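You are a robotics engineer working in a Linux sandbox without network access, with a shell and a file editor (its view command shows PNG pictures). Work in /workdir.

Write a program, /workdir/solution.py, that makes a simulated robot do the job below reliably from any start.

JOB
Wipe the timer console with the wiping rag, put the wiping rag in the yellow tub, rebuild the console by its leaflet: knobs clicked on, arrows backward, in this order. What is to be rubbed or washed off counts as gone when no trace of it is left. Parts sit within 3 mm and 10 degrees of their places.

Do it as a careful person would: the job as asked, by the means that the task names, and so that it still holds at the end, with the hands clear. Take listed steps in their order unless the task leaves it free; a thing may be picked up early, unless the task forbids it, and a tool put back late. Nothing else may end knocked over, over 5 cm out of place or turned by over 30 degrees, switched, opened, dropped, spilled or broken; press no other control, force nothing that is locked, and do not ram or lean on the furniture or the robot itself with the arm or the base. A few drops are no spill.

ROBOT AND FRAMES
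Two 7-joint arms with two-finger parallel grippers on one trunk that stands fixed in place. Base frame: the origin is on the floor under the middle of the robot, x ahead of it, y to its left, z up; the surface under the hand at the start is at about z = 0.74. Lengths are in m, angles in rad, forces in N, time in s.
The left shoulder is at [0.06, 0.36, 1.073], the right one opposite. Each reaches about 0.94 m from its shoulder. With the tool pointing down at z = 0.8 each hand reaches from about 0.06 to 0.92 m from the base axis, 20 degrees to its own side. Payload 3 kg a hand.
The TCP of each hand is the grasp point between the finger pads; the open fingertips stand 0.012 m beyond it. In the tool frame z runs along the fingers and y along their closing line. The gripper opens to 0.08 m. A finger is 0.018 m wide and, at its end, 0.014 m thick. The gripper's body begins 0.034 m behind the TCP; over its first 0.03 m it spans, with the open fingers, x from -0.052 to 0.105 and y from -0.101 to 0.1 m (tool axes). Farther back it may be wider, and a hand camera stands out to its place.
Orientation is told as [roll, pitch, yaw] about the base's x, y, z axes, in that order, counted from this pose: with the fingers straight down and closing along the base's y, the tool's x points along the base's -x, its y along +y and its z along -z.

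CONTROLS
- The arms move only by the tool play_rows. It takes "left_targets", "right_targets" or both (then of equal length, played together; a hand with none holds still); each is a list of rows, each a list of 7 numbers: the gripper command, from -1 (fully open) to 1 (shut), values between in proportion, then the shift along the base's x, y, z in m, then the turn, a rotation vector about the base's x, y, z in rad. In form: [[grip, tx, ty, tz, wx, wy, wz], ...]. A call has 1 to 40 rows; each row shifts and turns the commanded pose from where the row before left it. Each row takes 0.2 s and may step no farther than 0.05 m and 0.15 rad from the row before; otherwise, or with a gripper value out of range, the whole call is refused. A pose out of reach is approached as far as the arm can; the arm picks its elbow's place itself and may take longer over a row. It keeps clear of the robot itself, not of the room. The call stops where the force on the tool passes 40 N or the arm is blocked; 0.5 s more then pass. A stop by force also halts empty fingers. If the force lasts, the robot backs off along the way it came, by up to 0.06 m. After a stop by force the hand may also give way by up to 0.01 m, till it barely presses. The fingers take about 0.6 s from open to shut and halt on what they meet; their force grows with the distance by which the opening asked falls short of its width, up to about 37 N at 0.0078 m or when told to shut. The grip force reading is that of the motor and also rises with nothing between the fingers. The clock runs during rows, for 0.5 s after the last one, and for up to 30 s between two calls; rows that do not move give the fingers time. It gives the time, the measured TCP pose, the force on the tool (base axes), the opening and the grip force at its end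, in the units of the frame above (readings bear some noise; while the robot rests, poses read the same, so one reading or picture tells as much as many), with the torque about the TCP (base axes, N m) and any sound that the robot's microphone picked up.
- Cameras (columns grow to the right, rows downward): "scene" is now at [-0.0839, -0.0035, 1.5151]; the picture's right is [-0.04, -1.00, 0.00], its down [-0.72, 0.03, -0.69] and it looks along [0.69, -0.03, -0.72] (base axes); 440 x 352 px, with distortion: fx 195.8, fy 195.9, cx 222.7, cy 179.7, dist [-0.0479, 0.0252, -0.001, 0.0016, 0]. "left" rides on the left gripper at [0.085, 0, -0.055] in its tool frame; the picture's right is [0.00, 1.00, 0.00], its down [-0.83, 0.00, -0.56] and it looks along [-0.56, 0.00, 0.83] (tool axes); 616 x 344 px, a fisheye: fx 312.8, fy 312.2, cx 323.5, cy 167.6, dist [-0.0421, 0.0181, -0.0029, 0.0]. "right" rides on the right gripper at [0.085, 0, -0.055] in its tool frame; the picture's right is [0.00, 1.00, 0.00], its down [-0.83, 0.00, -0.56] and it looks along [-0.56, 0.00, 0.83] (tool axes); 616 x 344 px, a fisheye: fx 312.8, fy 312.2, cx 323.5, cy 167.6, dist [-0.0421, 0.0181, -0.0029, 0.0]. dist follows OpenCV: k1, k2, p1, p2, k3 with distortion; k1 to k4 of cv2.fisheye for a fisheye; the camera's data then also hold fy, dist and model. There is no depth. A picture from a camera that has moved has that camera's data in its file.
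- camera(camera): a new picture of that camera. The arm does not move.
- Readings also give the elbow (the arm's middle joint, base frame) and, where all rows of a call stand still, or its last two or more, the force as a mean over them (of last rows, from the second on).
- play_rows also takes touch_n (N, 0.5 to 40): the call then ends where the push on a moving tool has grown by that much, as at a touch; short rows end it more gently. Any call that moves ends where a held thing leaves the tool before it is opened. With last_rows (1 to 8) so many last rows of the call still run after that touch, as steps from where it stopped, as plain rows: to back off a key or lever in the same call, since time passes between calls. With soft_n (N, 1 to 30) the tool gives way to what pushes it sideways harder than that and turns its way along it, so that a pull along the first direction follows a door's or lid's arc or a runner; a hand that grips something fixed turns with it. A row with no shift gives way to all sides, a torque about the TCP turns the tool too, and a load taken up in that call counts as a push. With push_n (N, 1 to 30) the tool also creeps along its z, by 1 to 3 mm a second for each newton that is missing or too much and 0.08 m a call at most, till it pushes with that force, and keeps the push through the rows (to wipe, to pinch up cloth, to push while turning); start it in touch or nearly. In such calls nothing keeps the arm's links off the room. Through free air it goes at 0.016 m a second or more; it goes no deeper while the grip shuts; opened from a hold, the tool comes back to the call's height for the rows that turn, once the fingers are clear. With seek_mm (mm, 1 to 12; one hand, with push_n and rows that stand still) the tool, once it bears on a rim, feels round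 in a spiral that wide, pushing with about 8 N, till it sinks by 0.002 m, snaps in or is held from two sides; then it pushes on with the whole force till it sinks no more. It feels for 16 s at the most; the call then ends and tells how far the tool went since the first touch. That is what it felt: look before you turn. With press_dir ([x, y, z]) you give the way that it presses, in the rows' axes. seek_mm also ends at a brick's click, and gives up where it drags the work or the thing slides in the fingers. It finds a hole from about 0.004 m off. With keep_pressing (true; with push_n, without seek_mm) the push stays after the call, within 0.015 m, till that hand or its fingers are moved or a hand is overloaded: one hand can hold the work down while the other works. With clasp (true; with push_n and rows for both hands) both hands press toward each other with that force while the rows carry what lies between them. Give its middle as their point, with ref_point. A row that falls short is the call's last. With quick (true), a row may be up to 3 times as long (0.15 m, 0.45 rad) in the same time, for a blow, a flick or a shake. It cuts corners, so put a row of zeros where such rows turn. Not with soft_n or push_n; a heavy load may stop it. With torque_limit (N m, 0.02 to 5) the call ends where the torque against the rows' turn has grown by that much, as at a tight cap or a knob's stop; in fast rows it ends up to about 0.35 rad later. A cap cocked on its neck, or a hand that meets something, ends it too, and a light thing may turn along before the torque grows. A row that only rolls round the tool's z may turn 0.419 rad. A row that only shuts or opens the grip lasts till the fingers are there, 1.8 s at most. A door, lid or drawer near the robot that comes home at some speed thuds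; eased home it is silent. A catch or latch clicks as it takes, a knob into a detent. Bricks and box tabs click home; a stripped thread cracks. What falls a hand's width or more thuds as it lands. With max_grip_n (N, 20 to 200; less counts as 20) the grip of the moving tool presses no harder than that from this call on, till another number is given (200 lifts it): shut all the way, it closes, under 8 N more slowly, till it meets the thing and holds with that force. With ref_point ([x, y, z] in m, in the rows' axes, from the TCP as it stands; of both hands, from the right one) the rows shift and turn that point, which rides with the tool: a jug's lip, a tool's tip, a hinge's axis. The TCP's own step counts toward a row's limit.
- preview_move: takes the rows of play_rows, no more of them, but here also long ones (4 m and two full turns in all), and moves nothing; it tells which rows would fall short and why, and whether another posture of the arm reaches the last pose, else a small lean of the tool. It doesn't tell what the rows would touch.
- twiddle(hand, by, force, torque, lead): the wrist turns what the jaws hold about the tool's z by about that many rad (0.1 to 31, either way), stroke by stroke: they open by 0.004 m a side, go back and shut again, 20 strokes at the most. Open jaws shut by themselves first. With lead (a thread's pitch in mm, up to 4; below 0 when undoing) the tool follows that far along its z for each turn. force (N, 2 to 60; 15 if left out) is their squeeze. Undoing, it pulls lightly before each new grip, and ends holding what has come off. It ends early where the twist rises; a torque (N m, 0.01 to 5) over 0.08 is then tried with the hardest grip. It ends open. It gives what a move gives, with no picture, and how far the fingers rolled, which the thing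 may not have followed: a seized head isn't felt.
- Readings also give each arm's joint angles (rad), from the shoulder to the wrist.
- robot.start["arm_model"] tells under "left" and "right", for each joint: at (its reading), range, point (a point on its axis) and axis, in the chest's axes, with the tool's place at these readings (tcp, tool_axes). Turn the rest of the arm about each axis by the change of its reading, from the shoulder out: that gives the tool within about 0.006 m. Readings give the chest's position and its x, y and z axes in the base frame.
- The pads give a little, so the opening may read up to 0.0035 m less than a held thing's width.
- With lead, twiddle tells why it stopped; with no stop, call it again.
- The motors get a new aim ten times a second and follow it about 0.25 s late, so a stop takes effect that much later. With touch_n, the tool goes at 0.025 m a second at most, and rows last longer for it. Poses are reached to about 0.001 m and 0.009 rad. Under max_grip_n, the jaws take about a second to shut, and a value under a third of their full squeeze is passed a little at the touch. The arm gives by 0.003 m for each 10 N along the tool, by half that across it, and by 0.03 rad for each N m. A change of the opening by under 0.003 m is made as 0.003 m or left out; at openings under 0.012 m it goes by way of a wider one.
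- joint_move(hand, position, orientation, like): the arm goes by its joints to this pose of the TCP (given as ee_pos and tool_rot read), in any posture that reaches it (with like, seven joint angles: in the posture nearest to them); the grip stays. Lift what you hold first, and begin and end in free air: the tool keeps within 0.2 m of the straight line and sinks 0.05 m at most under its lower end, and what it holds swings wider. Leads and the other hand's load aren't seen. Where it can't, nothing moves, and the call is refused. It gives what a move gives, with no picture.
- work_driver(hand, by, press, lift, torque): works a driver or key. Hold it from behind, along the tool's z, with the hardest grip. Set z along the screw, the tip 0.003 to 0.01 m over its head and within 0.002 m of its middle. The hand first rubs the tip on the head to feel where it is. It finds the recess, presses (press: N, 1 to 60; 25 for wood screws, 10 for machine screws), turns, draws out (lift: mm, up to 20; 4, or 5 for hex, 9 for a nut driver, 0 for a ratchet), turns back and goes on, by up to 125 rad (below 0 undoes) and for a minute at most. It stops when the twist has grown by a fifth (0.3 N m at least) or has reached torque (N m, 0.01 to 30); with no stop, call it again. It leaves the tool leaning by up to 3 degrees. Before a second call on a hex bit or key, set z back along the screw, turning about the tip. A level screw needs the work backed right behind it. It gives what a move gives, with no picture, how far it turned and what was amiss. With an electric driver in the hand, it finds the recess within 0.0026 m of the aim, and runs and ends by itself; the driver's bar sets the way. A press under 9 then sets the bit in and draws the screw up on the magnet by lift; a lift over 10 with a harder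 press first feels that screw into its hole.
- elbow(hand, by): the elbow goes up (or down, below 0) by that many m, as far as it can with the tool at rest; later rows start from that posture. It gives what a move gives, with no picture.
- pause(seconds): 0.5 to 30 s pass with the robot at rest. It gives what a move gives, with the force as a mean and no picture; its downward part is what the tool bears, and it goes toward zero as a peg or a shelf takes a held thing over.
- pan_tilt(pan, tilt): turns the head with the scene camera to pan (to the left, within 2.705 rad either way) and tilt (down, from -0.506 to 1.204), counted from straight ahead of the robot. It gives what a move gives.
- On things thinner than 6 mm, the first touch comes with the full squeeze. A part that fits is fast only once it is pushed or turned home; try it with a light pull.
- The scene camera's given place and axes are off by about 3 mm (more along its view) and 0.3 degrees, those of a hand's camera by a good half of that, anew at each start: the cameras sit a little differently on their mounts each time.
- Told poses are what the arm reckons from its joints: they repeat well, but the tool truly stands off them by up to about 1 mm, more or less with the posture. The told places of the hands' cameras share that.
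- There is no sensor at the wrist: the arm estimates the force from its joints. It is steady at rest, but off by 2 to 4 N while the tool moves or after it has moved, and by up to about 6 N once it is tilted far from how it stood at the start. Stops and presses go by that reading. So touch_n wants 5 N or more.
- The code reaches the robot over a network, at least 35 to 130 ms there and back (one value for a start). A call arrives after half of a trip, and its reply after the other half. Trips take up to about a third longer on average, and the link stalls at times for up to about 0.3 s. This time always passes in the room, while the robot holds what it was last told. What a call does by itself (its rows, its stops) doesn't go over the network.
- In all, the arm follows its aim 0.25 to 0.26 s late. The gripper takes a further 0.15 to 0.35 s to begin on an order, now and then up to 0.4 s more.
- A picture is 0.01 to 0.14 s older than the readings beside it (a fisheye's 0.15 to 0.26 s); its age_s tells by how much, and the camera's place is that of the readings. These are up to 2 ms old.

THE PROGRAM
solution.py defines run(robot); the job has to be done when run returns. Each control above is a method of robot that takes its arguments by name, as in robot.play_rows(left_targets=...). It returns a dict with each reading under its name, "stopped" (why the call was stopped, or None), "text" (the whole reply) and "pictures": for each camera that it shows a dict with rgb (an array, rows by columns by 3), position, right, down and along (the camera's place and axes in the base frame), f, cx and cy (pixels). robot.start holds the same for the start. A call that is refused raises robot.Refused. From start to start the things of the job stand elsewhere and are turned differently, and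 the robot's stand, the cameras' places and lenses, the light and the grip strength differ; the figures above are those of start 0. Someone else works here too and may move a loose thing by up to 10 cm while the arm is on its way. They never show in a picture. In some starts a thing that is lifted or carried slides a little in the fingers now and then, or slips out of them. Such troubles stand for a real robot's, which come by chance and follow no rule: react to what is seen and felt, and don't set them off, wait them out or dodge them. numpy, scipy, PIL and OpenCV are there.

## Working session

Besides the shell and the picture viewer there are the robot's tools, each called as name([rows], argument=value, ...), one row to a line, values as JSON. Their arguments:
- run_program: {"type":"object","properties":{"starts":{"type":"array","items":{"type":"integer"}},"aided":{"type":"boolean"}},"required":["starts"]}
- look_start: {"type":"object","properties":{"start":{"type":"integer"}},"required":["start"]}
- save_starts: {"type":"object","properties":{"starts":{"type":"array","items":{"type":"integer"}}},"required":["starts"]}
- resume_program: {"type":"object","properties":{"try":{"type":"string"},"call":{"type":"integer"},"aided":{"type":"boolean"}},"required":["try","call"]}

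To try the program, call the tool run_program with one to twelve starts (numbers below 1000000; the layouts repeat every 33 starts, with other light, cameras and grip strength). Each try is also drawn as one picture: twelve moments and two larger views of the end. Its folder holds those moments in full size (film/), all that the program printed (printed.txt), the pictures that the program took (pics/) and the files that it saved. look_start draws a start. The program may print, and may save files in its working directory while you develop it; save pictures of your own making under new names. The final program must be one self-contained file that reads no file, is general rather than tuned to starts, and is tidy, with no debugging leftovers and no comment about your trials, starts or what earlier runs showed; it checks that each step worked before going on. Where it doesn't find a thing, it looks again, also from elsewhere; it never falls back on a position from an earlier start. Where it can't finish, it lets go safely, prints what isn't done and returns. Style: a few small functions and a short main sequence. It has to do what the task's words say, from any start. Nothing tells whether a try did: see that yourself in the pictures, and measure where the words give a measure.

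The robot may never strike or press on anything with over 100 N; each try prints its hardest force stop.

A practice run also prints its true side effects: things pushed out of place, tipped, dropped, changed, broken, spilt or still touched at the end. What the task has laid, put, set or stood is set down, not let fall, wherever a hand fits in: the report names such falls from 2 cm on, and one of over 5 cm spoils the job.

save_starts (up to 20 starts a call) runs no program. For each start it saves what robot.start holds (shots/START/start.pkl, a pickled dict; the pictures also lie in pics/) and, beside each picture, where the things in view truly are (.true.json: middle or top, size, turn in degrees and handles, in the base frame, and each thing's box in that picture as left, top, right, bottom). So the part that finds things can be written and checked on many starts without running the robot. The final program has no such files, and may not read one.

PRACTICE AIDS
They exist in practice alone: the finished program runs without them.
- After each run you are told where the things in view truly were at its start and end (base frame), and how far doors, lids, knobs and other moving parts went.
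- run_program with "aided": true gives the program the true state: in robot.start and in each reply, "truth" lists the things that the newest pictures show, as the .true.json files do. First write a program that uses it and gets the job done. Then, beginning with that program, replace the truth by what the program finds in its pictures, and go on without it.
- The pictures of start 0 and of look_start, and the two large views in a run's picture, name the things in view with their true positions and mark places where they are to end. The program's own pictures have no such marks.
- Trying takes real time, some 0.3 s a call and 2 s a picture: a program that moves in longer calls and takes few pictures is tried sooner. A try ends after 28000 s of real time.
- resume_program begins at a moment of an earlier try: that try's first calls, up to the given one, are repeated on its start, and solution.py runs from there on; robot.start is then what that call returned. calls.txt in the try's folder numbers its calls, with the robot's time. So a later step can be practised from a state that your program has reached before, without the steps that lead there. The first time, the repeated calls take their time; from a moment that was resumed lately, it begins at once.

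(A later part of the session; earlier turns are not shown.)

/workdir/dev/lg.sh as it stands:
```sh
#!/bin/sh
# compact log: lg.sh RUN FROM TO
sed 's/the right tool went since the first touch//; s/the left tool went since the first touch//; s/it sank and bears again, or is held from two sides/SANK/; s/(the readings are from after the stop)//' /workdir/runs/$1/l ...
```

```bash
cd /workdir; python3 dev/sum.py '017_*'; dev/lg.sh 017_start107 12 200 | grep -v "^#[0-9]* console" | grep -v "survey\|push_n" | head -40
```

```text
017_start100 L1 #19 ragl0.0078 d0 tub[0.084] #113 seek[-1,0,-8] #138 seek[-2,2,0] !!mount: the knob slipped out of the hand !!mount: a finger met something at the knob !!mount: a finger met something at the knob #241 setdown 87 #248 none #264 setdown 52 #283 setdown 52 #297 heard: thud !!mount: the knob slipped out of the hand #331 setdown 58 #349 STOP41 #367 slid14(q0.06) #373 seek?[0,-5,-2] #380 seek?[1,1,0] #387 seek?[1,0,0] #395 setdown 2
017_start101 L2 #19 ragl0.0065 d7 d0 tub[0.087] #96 setdown 0 #111 slid8(q0.095) #115 seek[-4,-1,-9] #118 slid8(q0.1) #183 setdown 2
017_start102 L3 #18 ragl0.0074 d7 d4 tub[0.075] #95 setdown 0 #156 STOP40 #199 setdown 1 #205 locerr5
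017_start103 L4 #19 ragl0.0084 d0 tub[0.027] #152 STOP42
017_start106 L7 #19 ragl0.0084 d0 tub[0.066] !!stow: the rag is not all in the tub #70 ragl0.0068 tub[0.083] #109 seek[-1,4,-9] !!mount: the blue dial slipped out of the hand #176 seek[-1,-2,0]
017_start107 L8 #19 ragl0.0083 d6 d0 tub[0.068] !!stow: the rag is not all in the tub #82 ragl0.0081 tub[0.022] !!stow: the rag is not all in the tub #120 ragl0.0107 tub[-0.006] !!stow: the rag is not all in the tub #161 ragl0.0068 tub[0.055] #243 setdown 0 #322 setdown 2
017_start108 L9 #18 ragl0.0078 d0 tub[0.097] #129 seek[-2,-2,-8]
017_start109 L10 #19 ragl0.009 #24 STOP40 !!wipe: the rag caught on something #48 ragr0.0075 #53 STOP40 !!wipe: the rag caught on something #78 ragr0.007 d8 d0 tub[0.05] #122 locerr5 #156 setdown 1 #197 setdown 0 #234 STOP50 #274 locerr5 #285 STOP43
#12 tub [0.179, 0.168, 0.227, 0.052, 0.235] [0.594 0.226]
 #18 t29 l {'touch_n': 6} [0.635, 0.4143, 0.7565] F [0.0, 1.8, 0.3] w 0.08 TOUCH
#19 GRIP left rag [0.6357, 0.4145, 0.758] yaw -30 pitch -0 roll -0 w 0.0083 slant 180
 #23 t41 l {'touch_n': 6} [0.5868, -0.0484, 0.8116] F [-1.0, 2.7, 1.2] w 0.0079 TOUCH
#31 dusty 6
#34 dusty 0
#34 tub [0.019, 0.104] None
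#38 sight_tub [0.068] [0.599 0.221] [[0.598, 0.222, 0.767]]
 #42 t96 l {'touch_n': 6} [0.5993, 0.2215, 0.7781] F [-1.2, 1.7, -0.2] w 0.0078 
#56 tub [0.095, 0.135, 0.176, 0.031, 0.152] [0.592 0.226]
stow: the rag is not all in the tub
#67 tub [0.17, 0.052, 0.173, 0.096, 0.156] [0.594 0.224]
 #81 t150 l {'touch_n': 6} [0.6503, 0.1643, 0.7625] F [-1.6, 1.9, 0.7] w 0.08 TOUCH
#82 GRIP left rag [0.6493, 0.1645, 0.7625] yaw -15 pitch -0 roll 0 w 0.0081 slant 180
#85 sight_tub [0.022] [0.594 0.224] [[0.613, 0.318, 0.983]]
 #89 t162 l {'touch_n': 6} [0.5929, 0.2239, 0.778] F [0.6, 1.6, -1.4] w 0.0079 
#103 tub [0.158, 0.137, 0.177, 0.051, 0.115] [0.607 0.319]
stow: the rag is not all in the tub
#114 tub [0.156, 0.053, 0.162, 0.133, 0.182] [0.611 0.314]
 #119 t208 l {'touch_n': 6} [0.5943, 0.2518, 0.7651] F [-0.2, 0.9, 0.8] w 0.08 TOUCH
#120 GRIP left rag [0.5942, 0.2521, 0.7656] yaw -45 pitch 0 roll -9 w 0.0107 slant 180
#123 sight_tub [-0.006] [0.611 0.314] [[0.65, 0.392, 0.973]]
 #127 t221 l {'touch_n': 6} [0.6108, 0.3141, 0.7784] F [-0.5, 1.5, -2.6] w 0.0087 
#141 tub [0.16, 0.123, 0.113, 0.058, 0.125] [0.644 0.387]
stow: the rag is not all in the tub
#152 tub [0.182, 0.051, 0.109, 0.164, 0.178] [0.644 0.397]
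 #160 t268 l {'touch_n': 6} [0.6185, 0.3096, 0.8067] F [-1.7, 2.9, 1.9] w 0.08 
#161 GRIP left rag [0.6186, 0.3096, 0.8068] yaw -45 pitch 0 roll 0 w 0.0068 slant 180
#164 sight_tub [0.055] [0.612 0.368] [[0.614, 0.366, 0.767]]
 #168 t279 l {'touch_n': 6} [0.6121, 0.3681, 0.7779] F [-0.4, 1.9, 0.1] w 0.0039 
#182 tub [0.22, 0.23, 0.124, 0.053, 0.115] [0.614 0.368]
#185 locate red [0.205] [0.76, -0.294, 0.756] yaw 48 tilt 0 | err [-3.1, -1.2, 0.5] yaw -0 truetilt 0
#188 locate red [0.165, 0.165] [0.764, -0.296, 0.756] yaw 48 tilt 0 | err [0.5, -2.8, 0.5] yaw -0 truetilt 0
 #193 t313 r {'touch_n': 8} [0.7639, -0.2949, 0.7655] F [-0.3, -0.6, 1.7] w 0.076 
#194 GRIP right red [0.7639, -0.2951, 0.7656] yaw 138 pitch 0 roll 0 w 0.053 slant 0
#196 in_hand red [0.112] moved [0.4, 2.2, 0.4] [0.594, -0.322, 0.856] yaw -89 tilt 1 | err [-3.2, 2.2, -0.3] yaw -0 truetilt 0
#196 aim red [0.5934, -0.3255, 0.8059] yaw -0 pitch 1 roll 0
 #198 t323 r {'touch_n': 7} [0.5936, -0.3253, 0.8058] F [0.1, 0.6, 2.0] w 0.053 TOUCH
Done.
calls 344 pictures 82 lowest elbow 1.1052 cpu 47
```

```bash
cd /workdir; wc -l src/*.py; cat src/10_base.py src/20_view.py src/30_shapes.py src/40_heights.py
```

```text
   89 src/10_base.py
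   80 src/20_view.py
  162 src/30_shapes.py
   82 src/40_heights.py
  252 src/50_scene.py
  167 src/60_arm.py
   64 src/70_bench.py
  131 src/80_wipe.py
  189 src/85_parts.py
   45 src/90_run.py
 1261 total
"""Wipe the timer console, put the rag in the tub, then fit the three dials and the three knobs.

Poses are 4 x 4 matrices in the base frame. The frame of a part or of the console has z up
and y toward its back, which is where the arrows have to point.
"""
import itertools

import cv2
import numpy as np
from scipy.spatial.transform import Rotation

TABLE, BOARD, FACE = 0.740, 0.752, 0.792        # heights of the table, the board, the console's face
BOSSES = {"red": (0.125, 0.006), "green": (0.040, 0.006), "blue": (-0.045, 0.006)}
NAMES = {"rag": "rag", "knob": "knob", **{colour: colour + " dial" for colour in BOSSES}}
NOZZLE = (0.198, 0.006)
OPEN_END = (-0.214, -0.088, 0.045)              # the console's flat, dusty end: x from, x to, half width
SHOULDER = np.array([0.06, 0.36, 1.073])        # the left one
DOWN = np.diag([-1.0, 1.0, -1.0])               # the tool's axes with the fingers straight down
UP = np.array([0.0, 0.0, 1.0])
RANDOM = np.random.default_rng(0)


class Failed(Exception):
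    """A step that cannot be finished."""


# ---------------------------------------------------------------- geometry

def pose(position, axes=np.eye(3)):
    """Poses from positions and axes, of any leading shape."""
    position = np.asarray(position, float)
    out = np.zeros(np.broadcast_shapes(position.shape[:-1], axes.shape[:-2]) + (4, 4))
    out[..., :3, :3], out[..., :3, 3], out[..., 3, 3] = axes, position, 1
    return out


def turn(vector):
    vector = np.asarray(vector, float)
    return Rotation.from_rotvec(vector.reshape(-1, 3)).as_matrix().reshape(vector.shape + (3,))


def yawed(angle):
    return turn(np.multiply.outer(angle, UP))


def raised(poses, by):
    return pose(poses[..., :3, 3] + np.multiply.outer(by, UP), poses[..., :3, :3])


def place(poses, points):
    """Points given in the frames of poses, in the frame that the poses are given in."""
    return np.asarray(points) @ np.swapaxes(poses[..., :3, :3], -1, -2) + poses[..., None, :3, 3]


def angle(a, b):
    return np.arccos(np.clip(np.sum(a * b, -1), -1, 1))


def between(a, b):
    """The least rotations that take the directions a to b."""
    return turn(np.cross(a, b) / np.sinc(angle(a, b) / np.pi)[..., None])


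def levelled(frame):
    return pose(frame[:3, 3], between(frame[:3, 2], UP) @ frame[:3, :3])


def wrap(a):
    return (a + np.pi) % (2 * np.pi) - np.pi


def lattice(*axes):
    return np.array(list(itertools.product(*axes)))


def circle(radius, count=48):
    a = np.linspace(0, 2 * np.pi, count, endpoint=False)
    return radius * np.stack([np.cos(a), np.sin(a)], 1)


def rectangle(x, y):
    return np.array([[x, -y], [x, y], [-x, y], [-x, -y]])


def at_height(points, z):
    points = np.asarray(points, float)
    return np.concatenate([points, np.broadcast_to(z, points.shape[:-1])[..., None]], -1)


# ---------------------------------------------------------------- pictures

TINTS = {"red": (-25, 13, 0.38, 1), "wood": (22, 37, 0.3, 0.62), "yellow": (38, 62, 0.45, 1),
         "green": (105, 160, 0.28, 1), "teal": (170, 200, 0.35, 1), "rag": (203, 220, 0.33, 0.64),
         "blue": (214, 234, 0.53, 1), "grey": (-30, 330, 0, 0.13)}      # hue from, to; saturation from, to


def blur(image, sigma):
    return cv2.GaussianBlur(image, (0, 0), sigma)


def sample(image, pixels):
    """The image's values at pixels (column, row) of any leading shape."""
    flat = np.asarray(pixels, np.float32).reshape(-1, 2)
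    padded = np.zeros((len(flat) // 1024 + 1, 1024, 2), np.float32)
    padded.reshape(-1, 2)[:len(flat)] = flat
    values = cv2.remap(image, padded, None, cv2.INTER_LINEAR, borderMode=cv2.BORDER_REPLICATE)
    return values.reshape(-1, *image.shape[2:])[:len(flat)].reshape(pixels.shape[:-1] + image.shape[2:])


def balanced(rgb):
    """The picture with its colour cast taken out, judged by its bright, nearly grey pixels."""
    image = rgb.astype(np.float32) / 255
    for tolerance in (0.3, 0.15):
        top, bottom = image.max(2), image.min(2)
        grey = (bottom > (1 - tolerance) * top) & (top > 0.2) & (rgb.max(2) < 250)
        if grey.any():
            cast = np.median(image[grey] / image[grey].mean(1, keepdims=True), 0)
            image = image / cast
    return image


class View:
    """A picture of a hand's fisheye camera, with the tool's pose and opening at that moment."""

    def __init__(self, picture, tool, opening):
        self.eye, self.tool = np.array(picture["position"], float), tool
        self.axes = Rotation.from_matrix(np.stack([picture[k] for k in ("right", "down", "along")], 1)).as_matrix()
        self.focal = np.float32([picture["f"], picture["fy"]])
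        self.centre = np.float32([picture["cx"], picture["cy"]])
        self.lens = np.float32(picture["dist"])
        self.image = balanced(picture["rgb"])
        r, g, b = np.moveaxis(self.image, 2, 0)
        top, bottom = self.image.max(2), self.image.min(2)
        level = blur(top, 5 / max(self.eye[2] - BOARD, 0.14)) + 0.05
        self.layers = {"red": (r - g) / level, "green": (g - r) / level, "blue": (b - r) / level,
                       "yellow": (2 * g - r - b) / level, "light": (r + g) / 2 / level,
                       "white": (1.5 * bottom - 0.5 * top) / level}
        self.layers["ivory"] = self.layers["white"] + 5 * np.clip(blur(r - g, 1.5) / level, -0.06, 0.06)
        hue, saturation, _ = np.moveaxis(cv2.cvtColor(blur(self.image, 0.7), cv2.COLOR_RGB2HSV), 2, 0)
        self.tints = {name: np.float32(((hue - low) % 360 <= high - low) & (pale <= saturation) & (saturation <= deep)
                                       & (top > 0.07)) for name, (low, high, pale, deep) in TINTS.items()}
        self.free = np.pad(np.ones(np.subtract(top.shape, 6), np.float32), 3)
        for side in (-1, 1):
            joints = [(0.013, 0, 0.015), (-0.008, 0, 0.018), (-0.03, 0.012, 0.03), (-0.045, 0.012, 0.06)]
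            for ends in zip(joints, joints[1:]):
                box = [(x, side * (opening / 2 + y), z) for z, *ys in ends for y in ys for x in (-0.011, 0.011)]
                self.hide(place(tool, box))

    def hide(self, points):
        """Leave out the part of the picture that these points span."""
        cv2.fillConvexPoly(self.free, cv2.convexHull(np.int32(self.project(points))), 0)

    def pixels(self, local):
        x, y, z = np.moveaxis(np.asarray(local, np.float32), -1, 0)
        radius = np.sqrt(x * x + y * y) + np.float32(1e-9)
        theta = np.arctan2(radius, z)
        square, k = theta * theta, self.lens
        scale = theta / radius * (1 + square * (k[0] + square * (k[1] + square * (k[2] + square * k[3]))))
        return np.stack([x * scale * self.focal[0] + self.centre[0], y * scale * self.focal[1] + self.centre[1]], -1)

    def project(self, points):
        return self.pixels((points - self.eye) @ self.axes)

    def shows(self, points):
        """1 for points that are within the picture and not hidden."""
        ahead = (points - self.eye) @ self.axes[:, 2] > 0.4 * np.linalg.norm(points - self.eye, axis=-1)
        return ahead * sample(self.free, self.project(points))


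# ---------------------------------------------------------------- shapes, and fitting them to pictures

def outline(corners, frame, layer, step=0.0025, weight=1.0):
    """Samples along a flat outline, rows of point, inward direction, normal and weight.

    The inner side of an anticlockwise outline is the one that is stronger in the layer.
    """
    corners = np.asarray(corners, float)
    sides = np.roll(corners, -1, 0) - corners
    ends = np.cumsum(np.linalg.norm(sides, axis=1))
    count = round(ends[-1] / step)
    along = (np.arange(count) + 0.5) * ends[-1] / count
    side = np.searchsorted(ends, along)
    tangent = sides[side] / np.linalg.norm(sides[side], axis=1, keepdims=True)
    points = corners[side] + sides[side] - tangent * (ends[side] - along)[:, None]
    inward = at_height(tangent[:, ::-1] * [-1, 1], 0) @ frame[:3, :3].T
    return layer, np.c_[place(frame, at_height(points, 0)), inward, np.tile([*frame[:3, 2], weight], (count, 1))]


def wall(radius, low, high, layer, count):
    """Samples along both edges of a cylinder's wall."""
    out = at_height(circle(1, count), 0)
    return layer, np.concatenate([np.c_[radius * out + z * UP, np.tile(way * UP, (count, 1)), out, np.ones(count)]
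                                  for z, way in ((low, 1), (high, -1))])


def level(z, flipped=False):
    return pose([0, 0, z], DOWN if flipped else np.eye(3))


ROUNDED = 0.982     # the parts' rounded edges make them look this much smaller


class Shape:
    """A thing's edges. least is the score from which it counts as seen; solid tells which points are inside it."""

    def __init__(self, outlines, least, solid=None, body=np.zeros((0, 3))):
        self.layers = np.concatenate([[layer] * len(rows) for layer, rows in outlines])
        rows = np.concatenate([rows for _, rows in outlines])
        self.points, self.inward, self.normals, self.weights = rows[:, :3], rows[:, 3:6], rows[:, 6:9], rows[:, 9]
        self.least, self.solid, self.body, self.base = least, solid, body, body * [0.7, 0.7, 1]

    def visible(self, view, poses):
        sight = np.einsum("kji,kj->ki", poses[:, :3, :3], view.eye - poses[:, :3, 3])[:, None] - self.points
        sight /= np.linalg.norm(sight, axis=-1, keepdims=True)
        weight = self.weights * np.clip(np.sum(sight * self.normals, -1) / 0.3, 0, 1)
        if self.solid:
            start = self.points + 0.0006 * self.inward + 0.0005 * self.normals
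            for distance in (0.001, 0.003, 0.006, 0.009, 0.013, 0.018):
                weight *= ~self.solid(*np.moveaxis(start + distance * sight, -1, 0))
        return weight / self.weights.sum() * view.shows(place(poses, self.points))

    def match(self, view, poses, trials, spread):
        """How well the picture steps across the edges, for the trials that belong to each of the poses."""
        weight = self.visible(view, poses)
        reach = spread / view.focal[0] * np.linalg.norm(place(poses[0], self.points) - view.eye, axis=1, keepdims=True)
        local = (np.linalg.inv(pose(view.eye, view.axes)) @ trials).astype(np.float32)
        total, edge = 0, self.points * (ROUNDED if self.solid else 1)
        for layer in set(self.layers):
            use = (self.layers == layer) & weight.any(0)
            image = blur(view.layers[layer], 0.5 * spread)
            inner, outer = (sample(image, view.pixels(place(local, np.float32(edge + way * reach * self.inward)[use])))
                            for way in (1, -1))
            step = np.maximum(inner - outer, 0)
            total = total + np.einsum("ktn,kn->kt", step / (step + 0.2) - 0.12, weight[:, use])
        return total


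def fit(shape, view, poses, shift, twist, stages, axes=np.eye(3), penalty=None):
    """The best of the poses after a local search, and its score.

    shift and twist are the search's first spreads along and about the axes. Each stage
    gives the pixels across which an edge is compared, the poses kept and the rounds of search.
    """
    def rate(trials):
        return shape.match(view, poses, trials, spread) - (penalty(trials) if penalty else 0)

    def moved(start, steps):
        return pose(start[..., :3, 3] + steps[..., :3], turn(steps[..., 3:]) @ start[..., :3, :3])

    poses, spread = np.reshape(poses, (-1, 4, 4)), stages[0][0]
    first = np.kron(np.eye(2), axes) * np.r_[np.broadcast_to(shift, 3), np.broadcast_to(twist, 3)]
    first = first @ first.T + 1e-14 * np.eye(6)
    nudges = np.r_[np.zeros((1, 3)), at_height(circle(1.2, 6), 0)] * np.sqrt(first.diagonal()[:3])
    trials = pose(poses[:, None, :3, 3] + nudges, poses[:, None, :3, :3])
    poses, cover = trials[np.arange(len(poses)), rate(trials).argmax(1)], np.tile(first, (len(poses), 1, 1))
    for spread, keep, rounds in stages:
        best = np.argsort(-rate(poses[:, None])[:, 0])[:keep]
        poses, cover = poses[best], cover[best] + 0.01 * first
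        for _ in range(rounds):
            steps = RANDOM.normal(size=(len(poses), 100, 6)) @ np.swapaxes(np.linalg.cholesky(cover), 1, 2)
            steps *= np.linspace(0.3, 1.2, 100)[:, None]
            elite = np.take_along_axis(steps, np.argsort(-rate(moved(poses[:, None], steps)))[:, :10, None], 1)
            cover = 0.5 * cover + np.swapaxes(elite, 1, 2) @ elite / 10
            poses = moved(poses, elite.mean(1))
    scores = rate(poses[:, None])[:, 0]
    return poses[scores.argmax()], scores.max()


def d_shape(radius, flat):
    return np.minimum(circle(radius), [1, flat])


def dial_shape(colour):
    """A ring of 54 by 9 mm round its middle, with a flat in the hole and a white mark, both at the back."""
    faces = [outline(edge, level(z, z < 0), colour, 0.004) for z in (0.0045, -0.0045)
             for edge in (circle(0.027), d_shape(0.0105, 0.007)[::-1])]
    mark = outline([(0, 0.0175), (-0.0047, 0.025), (0.0047, 0.025)], level(0.0045), colour, 0.002, 2)
    return Shape([*faces, mark, wall(0.027, -0.0045, 0.0045, colour, 36)], 0.08,
                 lambda x, y, z: (abs(z) < 0.0045) & (abs(np.hypot(x, y) - 0.019) < 0.008),
                 np.concatenate([at_height(circle(0.027, 16), z) for z in (-0.0045, 0.0045)]))


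def knob_shape():
    """A disc of 32 mm with a hole below and a fin of 12 by 30 mm above, which bears the arrow."""
    half, long, foot, top = 0.0056, 0.0148, -0.0055, 0.011
    edges = [outline(circle(0.016), level(foot), "ivory"), outline(circle(0.016), level(-top, True), "ivory"),
             outline(circle(0.0033)[::-1], level(-top, True), "ivory", 0.002), wall(0.016, -top, foot, "ivory", 32),
             outline(rectangle(half, long), level(top), "ivory"),
             outline([(0.004, 0.0003), (-0.004, 0.0003), (0, 0.0134)], level(top), "ivory", 0.002, 1.5)]
    for quarter, (out, wide) in enumerate([(long, half), (half, long)] * 2):
        frame = pose([0, 0, 0], yawed(quarter * np.pi / 2)) @ pose([0, -out, (foot + top) / 2], turn([np.pi / 2, 0, 0]))
        edges.append(outline(rectangle(wide, (top - foot) / 2), frame, "ivory", 0.003))
    return Shape(edges, 0.045, lambda x, y, z: (abs(z) < top) & np.where(z < foot, np.hypot(x, y) < 0.016,
                                                                  (abs(x) < half) & (abs(y) < long)),
                 np.concatenate([at_height(circle(0.016, 12), -top), at_height(circle(0.016, 12), foot),
                                 at_height(rectangle(half, long), top)]))


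def console_shape(dials=()):
    """The console's face, with its light rim, its gold line and the bosses, or the dials that are on them."""
    edges = [outline(rectangle(0.224, 0.054)[::-1], level(0), "light", 0.008),
             outline(rectangle(0.21975, 0.04975), level(0), "light", 0.008),
             outline(rectangle(0.21825, 0.04825)[::-1], level(0), "light", 0.008)]
    edges += [outline((circle(0.027) if colour in dials else d_shape(0.01, 0.0065)) + spot, level(0.009), colour, 0.003, 2)
              for colour, spot in BOSSES.items()]
    return Shape(edges, 0.1)


def tub_shape():
    """The tub's silhouette: its rim where a wall is seen from inside, else that wall's foot."""
    edges = [outline(rectangle(0.084, 0.089), level(z), "yellow", 0.008) for z in (0, -0.055)]
    for (_, rows), way in zip(edges, (1, -1)):
        rows[:, 6:9] = way * 4 * rows[:, 3:6]
    return Shape(edges, 0.12)


def attitudes(tilts, spins, headings):
    return Rotation.from_euler("ZYZ", lattice(np.arange(0, 360, 360 / headings), tilts, spins), degrees=True).as_matrix()


STANDING = np.concatenate([attitudes([0], [0], 36), attitudes([18, 34], range(0, 360, 15), 10)])
LYING = np.concatenate([attitudes([92], [90, 270], 36), attitudes([122], [0, 180], 36), attitudes([180], [0], 36),
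                        attitudes([70, 105, 155], range(0, 360, 45), 12)])
RESTING = np.array([UP, -UP, (0, 1, -0.02), (0, -1, -0.02), (0.848, 0, -0.53), (-0.848, 0, -0.53)])    # up, for a knob at rest
LEAFLET_SLOPE = np.radians(54)
SHAPES = {"knob": knob_shape(), **{colour: dial_shape(colour) for colour in BOSSES},
          "tub": tub_shape(),
          "leaflet": Shape([outline(rectangle(0.21, 0.16) + [0, 0.16], pose([0, 0, 0], turn([LEAFLET_SLOPE, 0, 0])),
                                    "white", 0.008)], 0.03)}


# ---------------------------------------------------------------- the table as a height map

class Heights:
    """The height of whatever stands on the table, in cells of 2 mm."""
    CELL, CORNER, SHAPE = 0.002, np.array([0.2, -0.95]), (450, 850)
    XY = CORNER + CELL * np.moveaxis(np.indices(SHAPE), 0, -1)

    def __init__(self, z=TABLE):
        self.z = np.full(self.SHAPE, z, np.float32)

    @classmethod
    def cells(cls, points):
        index = np.rint((np.asarray(points)[..., :2] - cls.CORNER) / cls.CELL).astype(int)
        return np.clip(index[..., 0], 0, cls.SHAPE[0] - 1), np.clip(index[..., 1], 0, cls.SHAPE[1] - 1)

    @classmethod
    def footprint(cls, points):
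        hull = cv2.convexHull(np.stack(cls.cells(points)[::-1], -1).astype(np.int32))
        return cv2.fillConvexPoly(np.zeros(cls.SHAPE, np.uint8), hull, 1) > 0

    def add(self, where, z):
        self.z = np.where(where, np.maximum(self.z, z), self.z).astype(np.float32)

    def add_block(self, points):
        self.add(self.footprint(points), points[:, 2].max())

    def at(self, points):
        return self.z[self.cells(points)]

    def lift(self, poses, points, floor=TABLE):
        """How far each pose has to rise for its points to be clear; below zero where there is room."""
        placed = place(poses, points)
        return (np.maximum(self.at(placed), floor) - placed[..., 2]).max(-1)


class Overhead:
    """Pictures laid onto the height map, each cell from the views that look down on it most steeply."""

    def __init__(self, views, heights, above=0.0):
        points = at_height(Heights.XY, heights.z + above).astype(np.float32)
        self.views, self.pixels, self.weights = views, [view.project(points) for view in views], []
        for view in views:
            sight = np.float32(view.eye) - points
            weight = view.shows(points) * (sight[..., 2] / np.linalg.norm(sight, axis=-1)) ** 10
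            for rise in (0.01, 0.025, 0.04):
                weight *= heights.at(points + rise * sight / np.maximum(sight[..., 2:], 0.01)) < points[..., 2] + rise
            self.weights.append(np.float32(weight))
        self.seen = sum(self.weights) > 0.002

    def __call__(self, picture_of):
        total = sum(weight * cv2.remap(picture_of(view), pixels, None, cv2.INTER_LINEAR)
                    for view, pixels, weight in zip(self.views, self.pixels, self.weights))
        return self.seen * total / (sum(self.weights) + 1e-9)

    def tint(self, name):
        return self(lambda view: view.tints[name])


def disc(radius):
    return cv2.getStructuringElement(cv2.MORPH_ELLIPSE, (2 * round(radius / Heights.CELL) + 1,) * 2)


def opened(image, radius):
    return cv2.morphologyEx(np.float32(image), cv2.MORPH_OPEN, disc(radius))


def depth_within(mask):
    return Heights.CELL * cv2.distanceTransform(np.uint8(mask), cv2.DIST_L2, 5)


def largest(mask):
    _, labels, stats, _ = cv2.connectedComponentsWithStats(np.uint8(mask))
    return labels == 1 + stats[1:, cv2.CC_STAT_AREA].argmax() if len(stats) > 1 else labels > 0


def peaks(image, least, most=6):
    """The places of a map's highest peaks, the highest first."""
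    image = np.float32(image + 1e-4 * RANDOM.random(image.shape))
    tops = (image == cv2.dilate(image, disc(0.024))) & (image > least)
    return list(Heights.XY[tops][np.argsort(-image[tops])[:most]])
```

```bash
cd /workdir; cat src/50_scene.py src/60_arm.py
```

```text
# ---------------------------------------------------------------- finding things

def best_fit(shape, views, seeds, shift, twist, spread=1.2):
    """The pose of a large thing from the view that shows it best, or None."""
    if not len(seeds):
        return None
    found, score = max((fit(shape, view, seeds, shift, twist, ((5, 6, 4), (2.5, 2, 5), (spread, 1, 15)))
                        for view in views), key=lambda result: result[1])
    return found if score > shape.least else None


def find_console(views, dials):
    """From its red and its blue boss, then by its edges."""
    overhead = Overhead(views, Heights(FACE + 0.008))
    reds, blues = (peaks(blur(overhead.tint(colour), 8 if colour in dials else 4), 0.15) for colour in ("red", "blue"))
    seeds = [pose([*red, FACE], yawed(np.arctan2(*(red - blue)[::-1]))) @ pose(-at_height(BOSSES["red"], 0))
             for red in reds for blue in blues if abs(np.linalg.norm(red - blue) - 0.17) < 0.02]
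    return best_fit(console_shape(dials), views, seeds, 0.003, (0.02, 0.02, 0.015))


def rested(console, board):
    """The console set onto the board. It can be aslant only where it hangs far over the board's edge."""
    on_board = Heights.footprint(board)
    if depth_within(on_board)[Heights.cells(console[:3, 3])] > 0.025 or angle(console[:3, 2], UP) < 0.035:
        console = levelled(console)
    underside = place(console, lattice(np.linspace(-0.22, 0.22, 45), np.linspace(-0.05, 0.05, 11), [BOARD - FACE]))
    return raised(console, (np.where(on_board[Heights.cells(underside)], BOARD, TABLE - 0.003) - underside[:, 2]).max())


def find_tub(views):
    ring = disc(0.084) - np.pad(disc(0.064), 10)
    spots = peaks(cv2.filter2D(Overhead(views, Heights(TABLE + 0.04)).tint("yellow"), -1, ring / ring.sum()), 0.25, 8)
    seeds = [pose([*spot, TABLE + 0.055], yawed(yaw)) for spot in spots for yaw in np.arange(0, np.pi, 0.1)]
    return best_fit(SHAPES["tub"], views, seeds, (0.008, 0.008, 0), (0, 0, 0.04), 2.5)


def find_board(views):
    """The corners of the wooden board."""
    wood = Overhead(views, Heights(BOARD)).tint("wood") > 0.6
    wood = largest(cv2.morphologyEx(opened(wood, 0.004), cv2.MORPH_CLOSE, disc(0.02)))
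    if wood.sum() * Heights.CELL ** 2 < 0.03:
        return None
    return at_height(cv2.boxPoints(cv2.minAreaRect(np.float32(Heights.XY[wood]))), BOARD)


def find_leaflet(views, board):
    """The middle of the leaflet's foot, which stands behind the board."""
    back = board[np.argsort(board[:, 0])[2:], :2].mean(0)
    grid = lattice(np.arange(0, 0.15, 0.01), np.arange(-0.1, 0.1, 0.015), np.radians([-96, -90, -84]))
    seeds = pose(at_height(back + grid[:, :2], TABLE), yawed(grid[:, 2]))
    return best_fit(SHAPES["leaflet"], views, seeds, (0.004, 0.006, 0), (0, 0, 0.02))


def find_rag(views, heights):
    """The cells that the rag covers."""
    rag = largest(opened(blur(Overhead(views, heights, 0.012).tint("rag"), 2) > 0.45, 0.006))
    return rag if rag.sum() * Heights.CELL ** 2 > 0.002 else None


def newest(found, known):
    return known if found is None else found


class Scene:
    """What stands where, as last seen."""

    def __init__(self):
        self.console = self.tub = self.board = self.leaflet = self.rag = self.bare = None
        self.fixed, self.clothes = Heights(), Heights()
        self.spots, self.dials, self.knobs = {}, [], []     # loose parts; the bosses that have their dial, their knob

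    def survey(self, views):
        """Take in pictures of the whole table. Tells whether the large things are all known."""
        self.console = newest(find_console(views, self.dials), self.console)
        self.tub, self.board = newest(find_tub(views), self.tub), newest(find_board(views), self.board)
        if self.board is not None:
            self.leaflet = newest(find_leaflet(views, self.board), self.leaflet)
        if any(thing is None for thing in (self.console, self.tub, self.board, self.leaflet)):
            return False
        self.console, self.fixed, self.clothes = rested(self.console, self.board), Heights(), Heights()
        self.fixed.add_block(self.board)
        across, behind = np.moveaxis((Heights.XY - self.leaflet[:2, 3]) @ self.leaflet[:2, :2], -1, 0)
        self.fixed.add((abs(across) < 0.215) & (abs(behind - 0.1) < 0.103),
                       TABLE + np.maximum(behind + 0.003, 0.01) * np.tan(LEAFLET_SLOPE))
        for view in views:
            self.hide_knobs(view)
        heights = self.heights()
        overhead = Overhead(views, heights, 0.008)
        cloth = opened((overhead.tint("yellow") + overhead.tint("teal") > 0.5) & ~self.over_tub(0.012), 0.008)
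        inside = depth_within(cv2.morphologyEx(cloth, cv2.MORPH_CLOSE, disc(0.012)))
        self.clothes.add(inside > 0, TABLE + np.minimum(0.01 + 1.8 * inside, 0.11))
        self.bare = (blur(overhead.tint("grey"), 2) > 0.6) & (heights.z < TABLE + 0.002)
        self.spots = {kind: self.find_spots(kind, overhead) for kind in (*BOSSES, "knob")}
        self.rag = find_rag(views, heights)
        return True

    def over_tub(self, margin):
        return Heights.footprint(place(self.tub, at_height(rectangle(0.085 + margin, 0.09 + margin), 0)))

    def over_console(self, margin):
        return Heights.footprint(place(self.console, at_height(rectangle(0.23 + margin, 0.06 + margin), 0)))

    def seat(self, kind, boss):
        """Where a part belongs."""
        return self.console @ pose([*BOSSES[boss], 0.020 if kind == "knob" else 0.0045])

    def heights(self):
        """The height map of the rigid things that stay where they are."""
        heights = Heights()
        heights.z = self.fixed.z
        if self.tub is not None:
            heights.add(self.over_tub(0) & ~self.over_tub(-0.012), self.tub[2, 3])
        if self.console is not None:
            face = self.console[2, 3] - (Heights.XY - self.console[:2, 3]) @ self.console[:2, 2]
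            heights.add(self.over_console(0), face)
            bumps = [(NOZZLE, 0.014, 0.026)]
            for boss, spot in BOSSES.items():
                bumps += [(spot, 0.027 if boss in self.dials else 0.01, 0.009),
                          (spot, 0.016, 0.031) if boss in self.knobs else (spot, 0.003, 0.019)]
            for spot, radius, top in bumps:
                heights.add_block(place(self.console, at_height(circle(radius) + spot, top)))
        return heights

    def obstacles(self, but=None, clothes=True):
        """The height map that a hand has to clear, with the loose parts, save one at the place but."""
        heights = self.heights()
        heights.add(clothes, self.clothes.z)
        if self.console is not None:
            heights.add(self.over_console(0.012), BOARD + 0.014)
        for kind, spots in self.spots.items():
            loose, radius = (3 - len(self.knobs), 0.018) if kind == "knob" else (kind not in self.dials, 0.027)
            for spot in spots[:loose]:
                if but is None or np.linalg.norm(spot[:2] - but[:2]) > 0.025:
                    heights.add_block(spot + at_height(circle(radius), 0.02 if kind == "knob" else 0.01))
        heights.z = cv2.dilate(heights.z, disc(0.004))
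        return heights

    def note(self, kind, spot):
        """The part that is being fetched is at this place."""
        others = [other for other in self.spots[kind] if np.linalg.norm(other[:2] - spot[:2]) > 0.025]
        self.spots[kind][:] = [spot, *others[len(others) == len(self.spots[kind]):]]

    def free_place(self):
        """The middle of the widest patch of bare table near the robot."""
        room = np.minimum(depth_within(self.bare & (self.obstacles().z < TABLE + 0.002)), 0.11)
        room -= 0.1 * np.linalg.norm(Heights.XY - [0.46, -0.1], axis=-1)
        room -= 0.5 * np.maximum(0.38 - np.linalg.norm(abs(Heights.XY) - SHOULDER[:2], axis=-1), 0)
        return at_height(Heights.XY[np.unravel_index(room.argmax(), room.shape)], TABLE)

    def find_spots(self, kind, overhead):
        """Places where there may be a knob, or the dial of that colour, the likeliest first."""
        rim = self.over_console(0.005) & ~self.over_console(-0.014)
        usable = overhead.seen & (self.fixed.z < BOARD + 0.001) & (self.clothes.z < TABLE + 0.02) & ~rim
        if kind == "knob":
            white = usable * overhead(lambda view: view.layers["white"])
            around = cv2.dilate(blur(white, 2.5), disc(0.03) - np.pad(disc(0.028), 1))
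            strength = blur(blur(white, 3) - np.maximum(around, 0.6), 1.5) + 0.04
            strength[self.over_console(0)] *= 0.5
        else:
            strength = cv2.filter2D(usable * overhead.tint(kind), -1, disc(0.028) / disc(0.028).sum()) - 0.15
        heights, in_reach = self.heights(), abs(Heights.XY[..., 0] - 0.63) < 0.35
        return [at_height(spot, heights.at(spot) + 0.008) for spot in peaks(strength * in_reach, 0.06)]

    def hide_knobs(self, view):
        """Keep the knobs that are on from passing for loose ones."""
        for boss in self.knobs:
            body = place(self.seat("knob", boss), 1.3 * SHAPES["knob"].body)
            if view.shows(body).any():
                view.hide(body)

    def locate(self, kind, view, near, before=None):
        """The pose of the part that rests at or near a place, from a close view, or None. before is its last pose."""
        shape, heights = SHAPES[kind], self.heights()

        def unsupported(trials):
            gap = np.maximum(heights.lift(trials, shape.base), TABLE - place(trials, shape.body)[..., 2].min(-1))
            tipping = angle(trials[..., 2:3, :3], RESTING).min(-1) * (kind == "knob")
            return 2 * np.maximum(abs(gap) - 0.002, 0) + 0.15 * np.minimum(tipping, 0.12)

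        self.hide_knobs(view)
        spots = sorted(self.find_spots(kind, Overhead([view], heights, 0.008)), key=lambda spot: np.linalg.norm(spot - near))
        spots = [spot for spot in spots if np.linalg.norm(spot - near) < 0.14]
        if not spots or np.linalg.norm((spots[0] - near)[:2]) > 0.008:
            spots.insert(1, near)
        best, most = None, shape.least
        if before is not None:
            found, score = fit(shape, view, before, 0.002, 0.04, ((3, 1, 5), (2, 1, 5), (1.2, 1, 12)), penalty=unsupported)
            best, most = (found, score + 0.012) if score > most else (best, most)
        for spot, (axes, kept) in itertools.product(spots[:3], ((STANDING, 30), (LYING, 100))):
            seeds = raised(pose(spot, axes), heights.lift(pose(spot, axes), shape.base))
            found, score = fit(shape, view, seeds, 0.004, 0.1, ((5, kept, 3), (3, kept // 3, 5), (2, kept // 10, 6), (1.2, 2, 14)),
                               penalty=unsupported)
            score -= 0.06 * (kind == "knob" and found[2, 3] > FACE)      # white lettering is somewhat like a knob
            if score > most:
                best, most = found, score
            if most > shape.least + 0.065:
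                break
        return None if best is None else settled(best, shape, heights, view.eye)

    def sight_tub(self, view):
        """Follow the tub, should it have been moved."""
        shifts = at_height(lattice(*[np.linspace(-0.1, 0.1, 15)] * 2), 0)
        found, score = fit(SHAPES["tub"], view, pose(self.tub[:3, 3] + shifts, self.tub[:3, :3]), (0.006, 0.006, 0), (0, 0, 0.06),
                           ((7, 30, 4), (4, 6, 5), (2.5, 1, 10)),
                           penalty=lambda trials: 0.015 * (np.linalg.norm((trials - self.tub)[..., :3, 3], axis=-1) > 0.012))
        self.tub = found if score > 0.025 else self.tub

    def sight_console(self, view):
        """Take the console's place anew from a close view. Its known height tells how the camera sits along its view."""
        shape = console_shape(self.dials)
        seeds = self.console @ pose(at_height(lattice(*[(-0.008, 0, 0.008)] * 2), 0))
        found, score = fit(shape, view, seeds, 0.003, (0, 0, 0.015), ((10, 4, 4), (5, 2, 4), (2, 1, 6), (1.2, 1, 10)))
        if score < 0.03:
            raise Failed("the console is not where it was")
        error = (found - self.console)[2, 3] * view.axes[:, 2] / view.axes[2, 2]
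        self.console, view.eye = pose(found[:3, 3] - error, found[:3, :3]), view.eye - error


def settled(part, shape, heights, eye):
    """The part moved along the line of sight till it rests on what is under it; if it is about level, it is set level."""
    if angle(part[:3, 2], UP) < 0.15:
        part = levelled(part)
    body, sight = place(part, shape.body), part[:3, 3] - eye
    gap = min(heights.at(body) - body[:, 2].min(), key=abs)
    return pose(part[:3, 3] + (abs(gap) < 0.007) * gap * sight / sight[2], part[:3, :3])


def in_hand(kind, view, held):
    """The pose of the held part in the tool's frame. It is as given, unless it has slid in the fingers."""
    expected, is_dial = view.tool @ held, kind != "knob"

    def unlikely(trials):
        turned = np.arccos(np.minimum(abs((np.linalg.inv(expected) @ trials)[..., [0, 2], [0, 2]]), 1)).sum(-1)
        shifted = np.linalg.norm((trials - expected)[..., :3, 3] @ view.tool[:3, [0, 2]], axis=-1)
        return 0.03 * turned + (0.5 if is_dial else 2) * np.minimum(shifted, 0.004)

    slips = lattice((-0.004, 0, 0.004), [0], (-0.003, 0, 0.003, 0.006), (-0.16, 0, 0.16) if is_dial else [0], (-0.16, 0, 0.16), [0])
    spins = yawed(np.array((-0.12, 0, 0.12) if is_dial else (0, np.pi)))
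    seeds = view.tool @ pose(held[:3, 3] + slips[:, :3], turn(slips[:, 3:]) @ held[:3, :3] @ spins[:, None])
    found, score = fit(SHAPES[kind], view, seeds, 0.002, 0.04 if is_dial else (0, 0.04, 0),
                       ((7, 16, 4), (4, 6, 5), (2.5, 3, 6), (2, 1, 12)), view.tool[:3, :3], unlikely)
    return np.linalg.inv(view.tool) @ found if score > -0.02 else held


def find_dust(view, console):
    """Which patches of the console's open end look warmer than its clean, bluish face."""
    first, last, half = OPEN_END
    patches = lattice(np.linspace(first + 0.009, last - 0.009, 7), np.linspace(0.009 - half, half - 0.009, 5))
    points = place(console, at_height(patches[:, None] + lattice(*[np.linspace(-0.0065, 0.0065, 11)] * 2), 0))
    red, _, blue = np.moveaxis(sample(blur(view.image, 1.2), view.project(points)), -1, 0)
    warmth = np.percentile((red - blue) / (red + blue + 0.05), 15, axis=1)
    return (warmth > 0.4 * min(np.median(warmth), -0.02)) | (view.shows(points).min(1) < 0.5)
# ---------------------------------------------------------------- arms

CAMERA, SIGHT = np.array([0.085, 0, -0.055]), np.array([-0.56, 0, 0.83])    # in the tool's frame
HANGING_RAG = at_height(circle(0.05, 8), 0.17)


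def hand_points(opening):
    """Points on the fingers and on the rest of the hand, in the tool's frame."""
    fingers = [(x, side * (opening / 2 + y), z) for side in (-1, 1) for x in (-0.009, 0, 0.009)
               for y, z in ((0, 0.012), (0.007, 0.012), (0.014, 0.012), (0.014, 0), (0.02, -0.015), (0.027, -0.03))]
    return np.array(fingers), np.concatenate([
        lattice(np.linspace(-0.024, 0.024, 4), np.linspace(-0.102, 0.102, 13), [-0.034]),
        lattice((-0.03, 0.03), np.linspace(-0.102, 0.102, 7), (-0.06, -0.11)),
        lattice((-0.052, -0.038), (-0.016, 0, 0.016), (-0.044, -0.08)),
        lattice((0.076, 0.094, 0.112), (-0.015, 0, 0.015), (-0.047, -0.08)),
        at_height(circle(0.093, 12), -0.12), at_height(circle(0.11, 12), -0.2)])


def tool_axes(yaw, pitch=0.0, roll=0.0):
    """Tool axes: pitch leans the tool about its closing line, the camera going up; roll tilts that line."""
    angles = np.stack(np.broadcast_arrays(yaw, roll, pitch), -1).astype(float)
    return Rotation.from_euler("ZXY", angles.reshape(-1, 3)).as_matrix().reshape(angles.shape + (3,)) @ DOWN


def tool_choices(yaw_step, pitches, rolls=(0,)):
    return tool_axes(*np.radians(lattice(np.arange(0, 360, yaw_step), pitches, rolls)).T)


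def lean_of(poses):
    return angle(poses[..., :3, 2], -UP)


def unless(allowed):
    """A cost that rules out what is not allowed."""
    return np.where(allowed, 0, np.inf)


class Arm:
    def __init__(self, robot, name):
        self.robot, self.name, self.side = robot, name, 1 if name == "left" else -1
        self.shoulder = SHOULDER * [1, self.side, 1]
        self.rest = pose([0.33, 0.48 * self.side, 1.1], DOWN)
        self.reading, self.opening, self.snaps = robot.start, 0.08, 0
        self.holds, self.held = None, np.eye(4)     # the kind of thing in the hand, and its pose in the tool's frame

    @property
    def pose(self):
        axes = Rotation.from_euler("xyz", self.reading[self.name + "_tool_rot"]).as_matrix() @ DOWN
        return pose(self.reading[self.name + "_ee_pos"], axes)

    @property
    def width(self):
        return self.reading[self.name + "_grip_width"]

    def split(self, poses):
        """The tool's lean as a rotation vector, its yaw within the wrist's range, and the wrist's turn."""
        axis = np.cross(poses[..., :3, 2], UP)
        lean = axis / np.sinc(lean_of(poses) / np.pi)[..., None]
        level = turn(-lean) @ poses[..., :3, :3] @ DOWN
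        out = poses[..., :3, 3] - 0.2 * poses[..., :3, 2] - self.shoulder
        middle = np.arctan2(out[..., 1], out[..., 0]) - self.side * np.pi / 4
        wrist = wrap(np.arctan2(level[..., 1, 0], level[..., 0, 0]) - middle)
        return lean, middle + wrist, wrist

    def strain(self, poses):
        """Zero for easy poses, rising toward the limits of the arm, infinite beyond them."""
        z = poses[..., :3, 2]
        out = poses[..., :3, 3] - 0.207 * z - self.shoulder
        along = np.sum(out * z, -1)
        stretch = np.hypot(along, np.sqrt(np.sum(out ** 2, -1) - along ** 2) - 0.088)
        near = np.maximum.reduce([(stretch - 0.68) / 0.035, (0.38 - stretch) / 0.11,
                                  (np.abs(self.split(poses)[2]) - 2.3) / 0.4, 0 * stretch])
        return np.where(near < 1, near ** 2, np.inf)

    def line(self, start, goal, step=0.045):
        """Poses from start to goal, one for each row, turning the way that the wrist allows."""
        (lean0, yaw0, _), (lean1, yaw1, _) = self.split(start), self.split(goal)
        shift = goal[:3, 3] - start[:3, 3]
        count = np.ceil(max(np.linalg.norm(shift) / step, (abs(yaw1 - yaw0) + np.linalg.norm(lean1 - lean0)) / 0.14))
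        t = np.arange(1, count + 1) / max(count, 1)
        axes = turn(lean0 + np.outer(t, lean1 - lean0)) @ yawed(yaw0 + t * (yaw1 - yaw0)) @ DOWN
        return list(pose(start[:3, 3] + np.outer(t, shift), axes))

    def rows(self, path):
        path = [self.pose, *path]
        return [[1 - self.opening / 0.04, *(b[:3, 3] - a[:3, 3]).tolist(),
                 *Rotation.from_matrix(b[:3, :3] @ a[:3, :3].T).as_rotvec().tolist()] for a, b in zip(path, path[1:])]

    def follow(self, path, **options):
        """Play a path of poses. Gives the reason why it stopped, or None."""
        rows = self.rows(path)
        for first in range(0, len(rows), 40):
            self.reading = self.robot.play_rows(**{self.name + "_targets": rows[first:first + 40]}, **options)
            self.snaps += sum(line.startswith("heard") and "snap" in line for line in self.reading["text"].splitlines())
            if self.reading["stopped"]:
                return self.reading["stopped"]
        return None

    def glide(self, goal, step=0.045, **options):
        return self.follow(self.line(self.pose, goal, step) + [goal], **options)

    def stay(self, rows, **options):
        return self.follow([self.pose] * rows, **options)

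    def jaws(self, opening):
        self.opening = opening
        self.stay(3)

    def grip(self, kind, held, least, most):
        """Shut the jaws on a thing whose width is within these bounds."""
        self.jaws(0.0)
        if not least < self.width < most:
            raise Failed(f"the jaws missed the {NAMES[kind]}")
        self.holds, self.held = kind, held

    def release(self):
        """Open the jaws a little and draw the hand up."""
        self.jaws(np.clip(self.width + 0.014, 0.05 if self.holds == "rag" else 0.03, 0.08))
        self.holds = None
        self.glide(raised(self.pose, 0.05), 0.02)
        self.jaws(0.08)

    def lower(self, goal, touch=8):
        """Go to goal slowly, or till the hand touches something. Tells by how much it stays above goal."""
        self.glide(goal, 0.005, touch_n=touch)
        self.check_hold()
        return self.pose[2, 3] - goal[2, 3]

    def is_fast(self):
        """Ease off, then lift what the hand holds a little. Tells whether it resists."""
        self.stay(4)
        start = self.pose
        stopped = self.glide(raised(start, 0.008), 0.002, touch_n=5)
        return bool(stopped) and self.pose[2, 3] < start[2, 3] + 0.004

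    def check_hold(self):
        if self.holds and self.width < (0.001 if self.holds == "rag" else 0.006):
            raise Failed(f"the {NAMES[self.holds]} slipped out of the hand")

    def route(self, goal, heights):
        """Up, across and down to goal, as low as the height map allows."""
        start, points = self.pose, np.concatenate(hand_points(max(self.opening, self.width)))
        if self.holds:
            points = np.r_[points, HANGING_RAG if self.holds == "rag" else place(self.held, SHAPES[self.holds].body)]
        across = np.array([start] + self.line(start, goal, 0.01))
        level = (across[:, 2, 3] + heights.lift(across, points, floor=BOARD + 0.02)).max() + 0.015
        corners = [start, *(raised(end, max(0.0, level - end[2, 3])) for end in (start, goal)), goal]
        return [p for a, b in zip(corners, corners[1:]) for p in self.line(a, b)] + [goal]

    def can_follow(self, path):
        rows = self.rows(path[::-(len(path) // 40 + 1)][::-1])
        return "every row is in reach" in self.robot.preview_move(**{self.name + "_targets": rows})["text"]

    def distance(self, poses):
        """How far poses are from the tool's, counting 0.1 m for a radian."""
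        turned = np.arccos(np.clip((np.einsum("...ij,ij", poses[..., :3, :3], self.pose[:3, :3]) - 1) / 2, -1, 1))
        return np.linalg.norm(poses[..., :3, 3] - self.pose[:3, 3], axis=-1) + 0.1 * turned

    def travel(self, goal, heights):
        if self.distance(goal) > 0.003:
            stopped = self.follow(self.route(goal, heights))
            self.check_hold()
            if stopped or self.distance(goal) > 0.01:
                raise Failed(f"the {self.name} hand did not get to its place")

    def look(self):
        return View(self.robot.camera(camera=self.name)["pictures"][self.name], self.pose, self.width)
```

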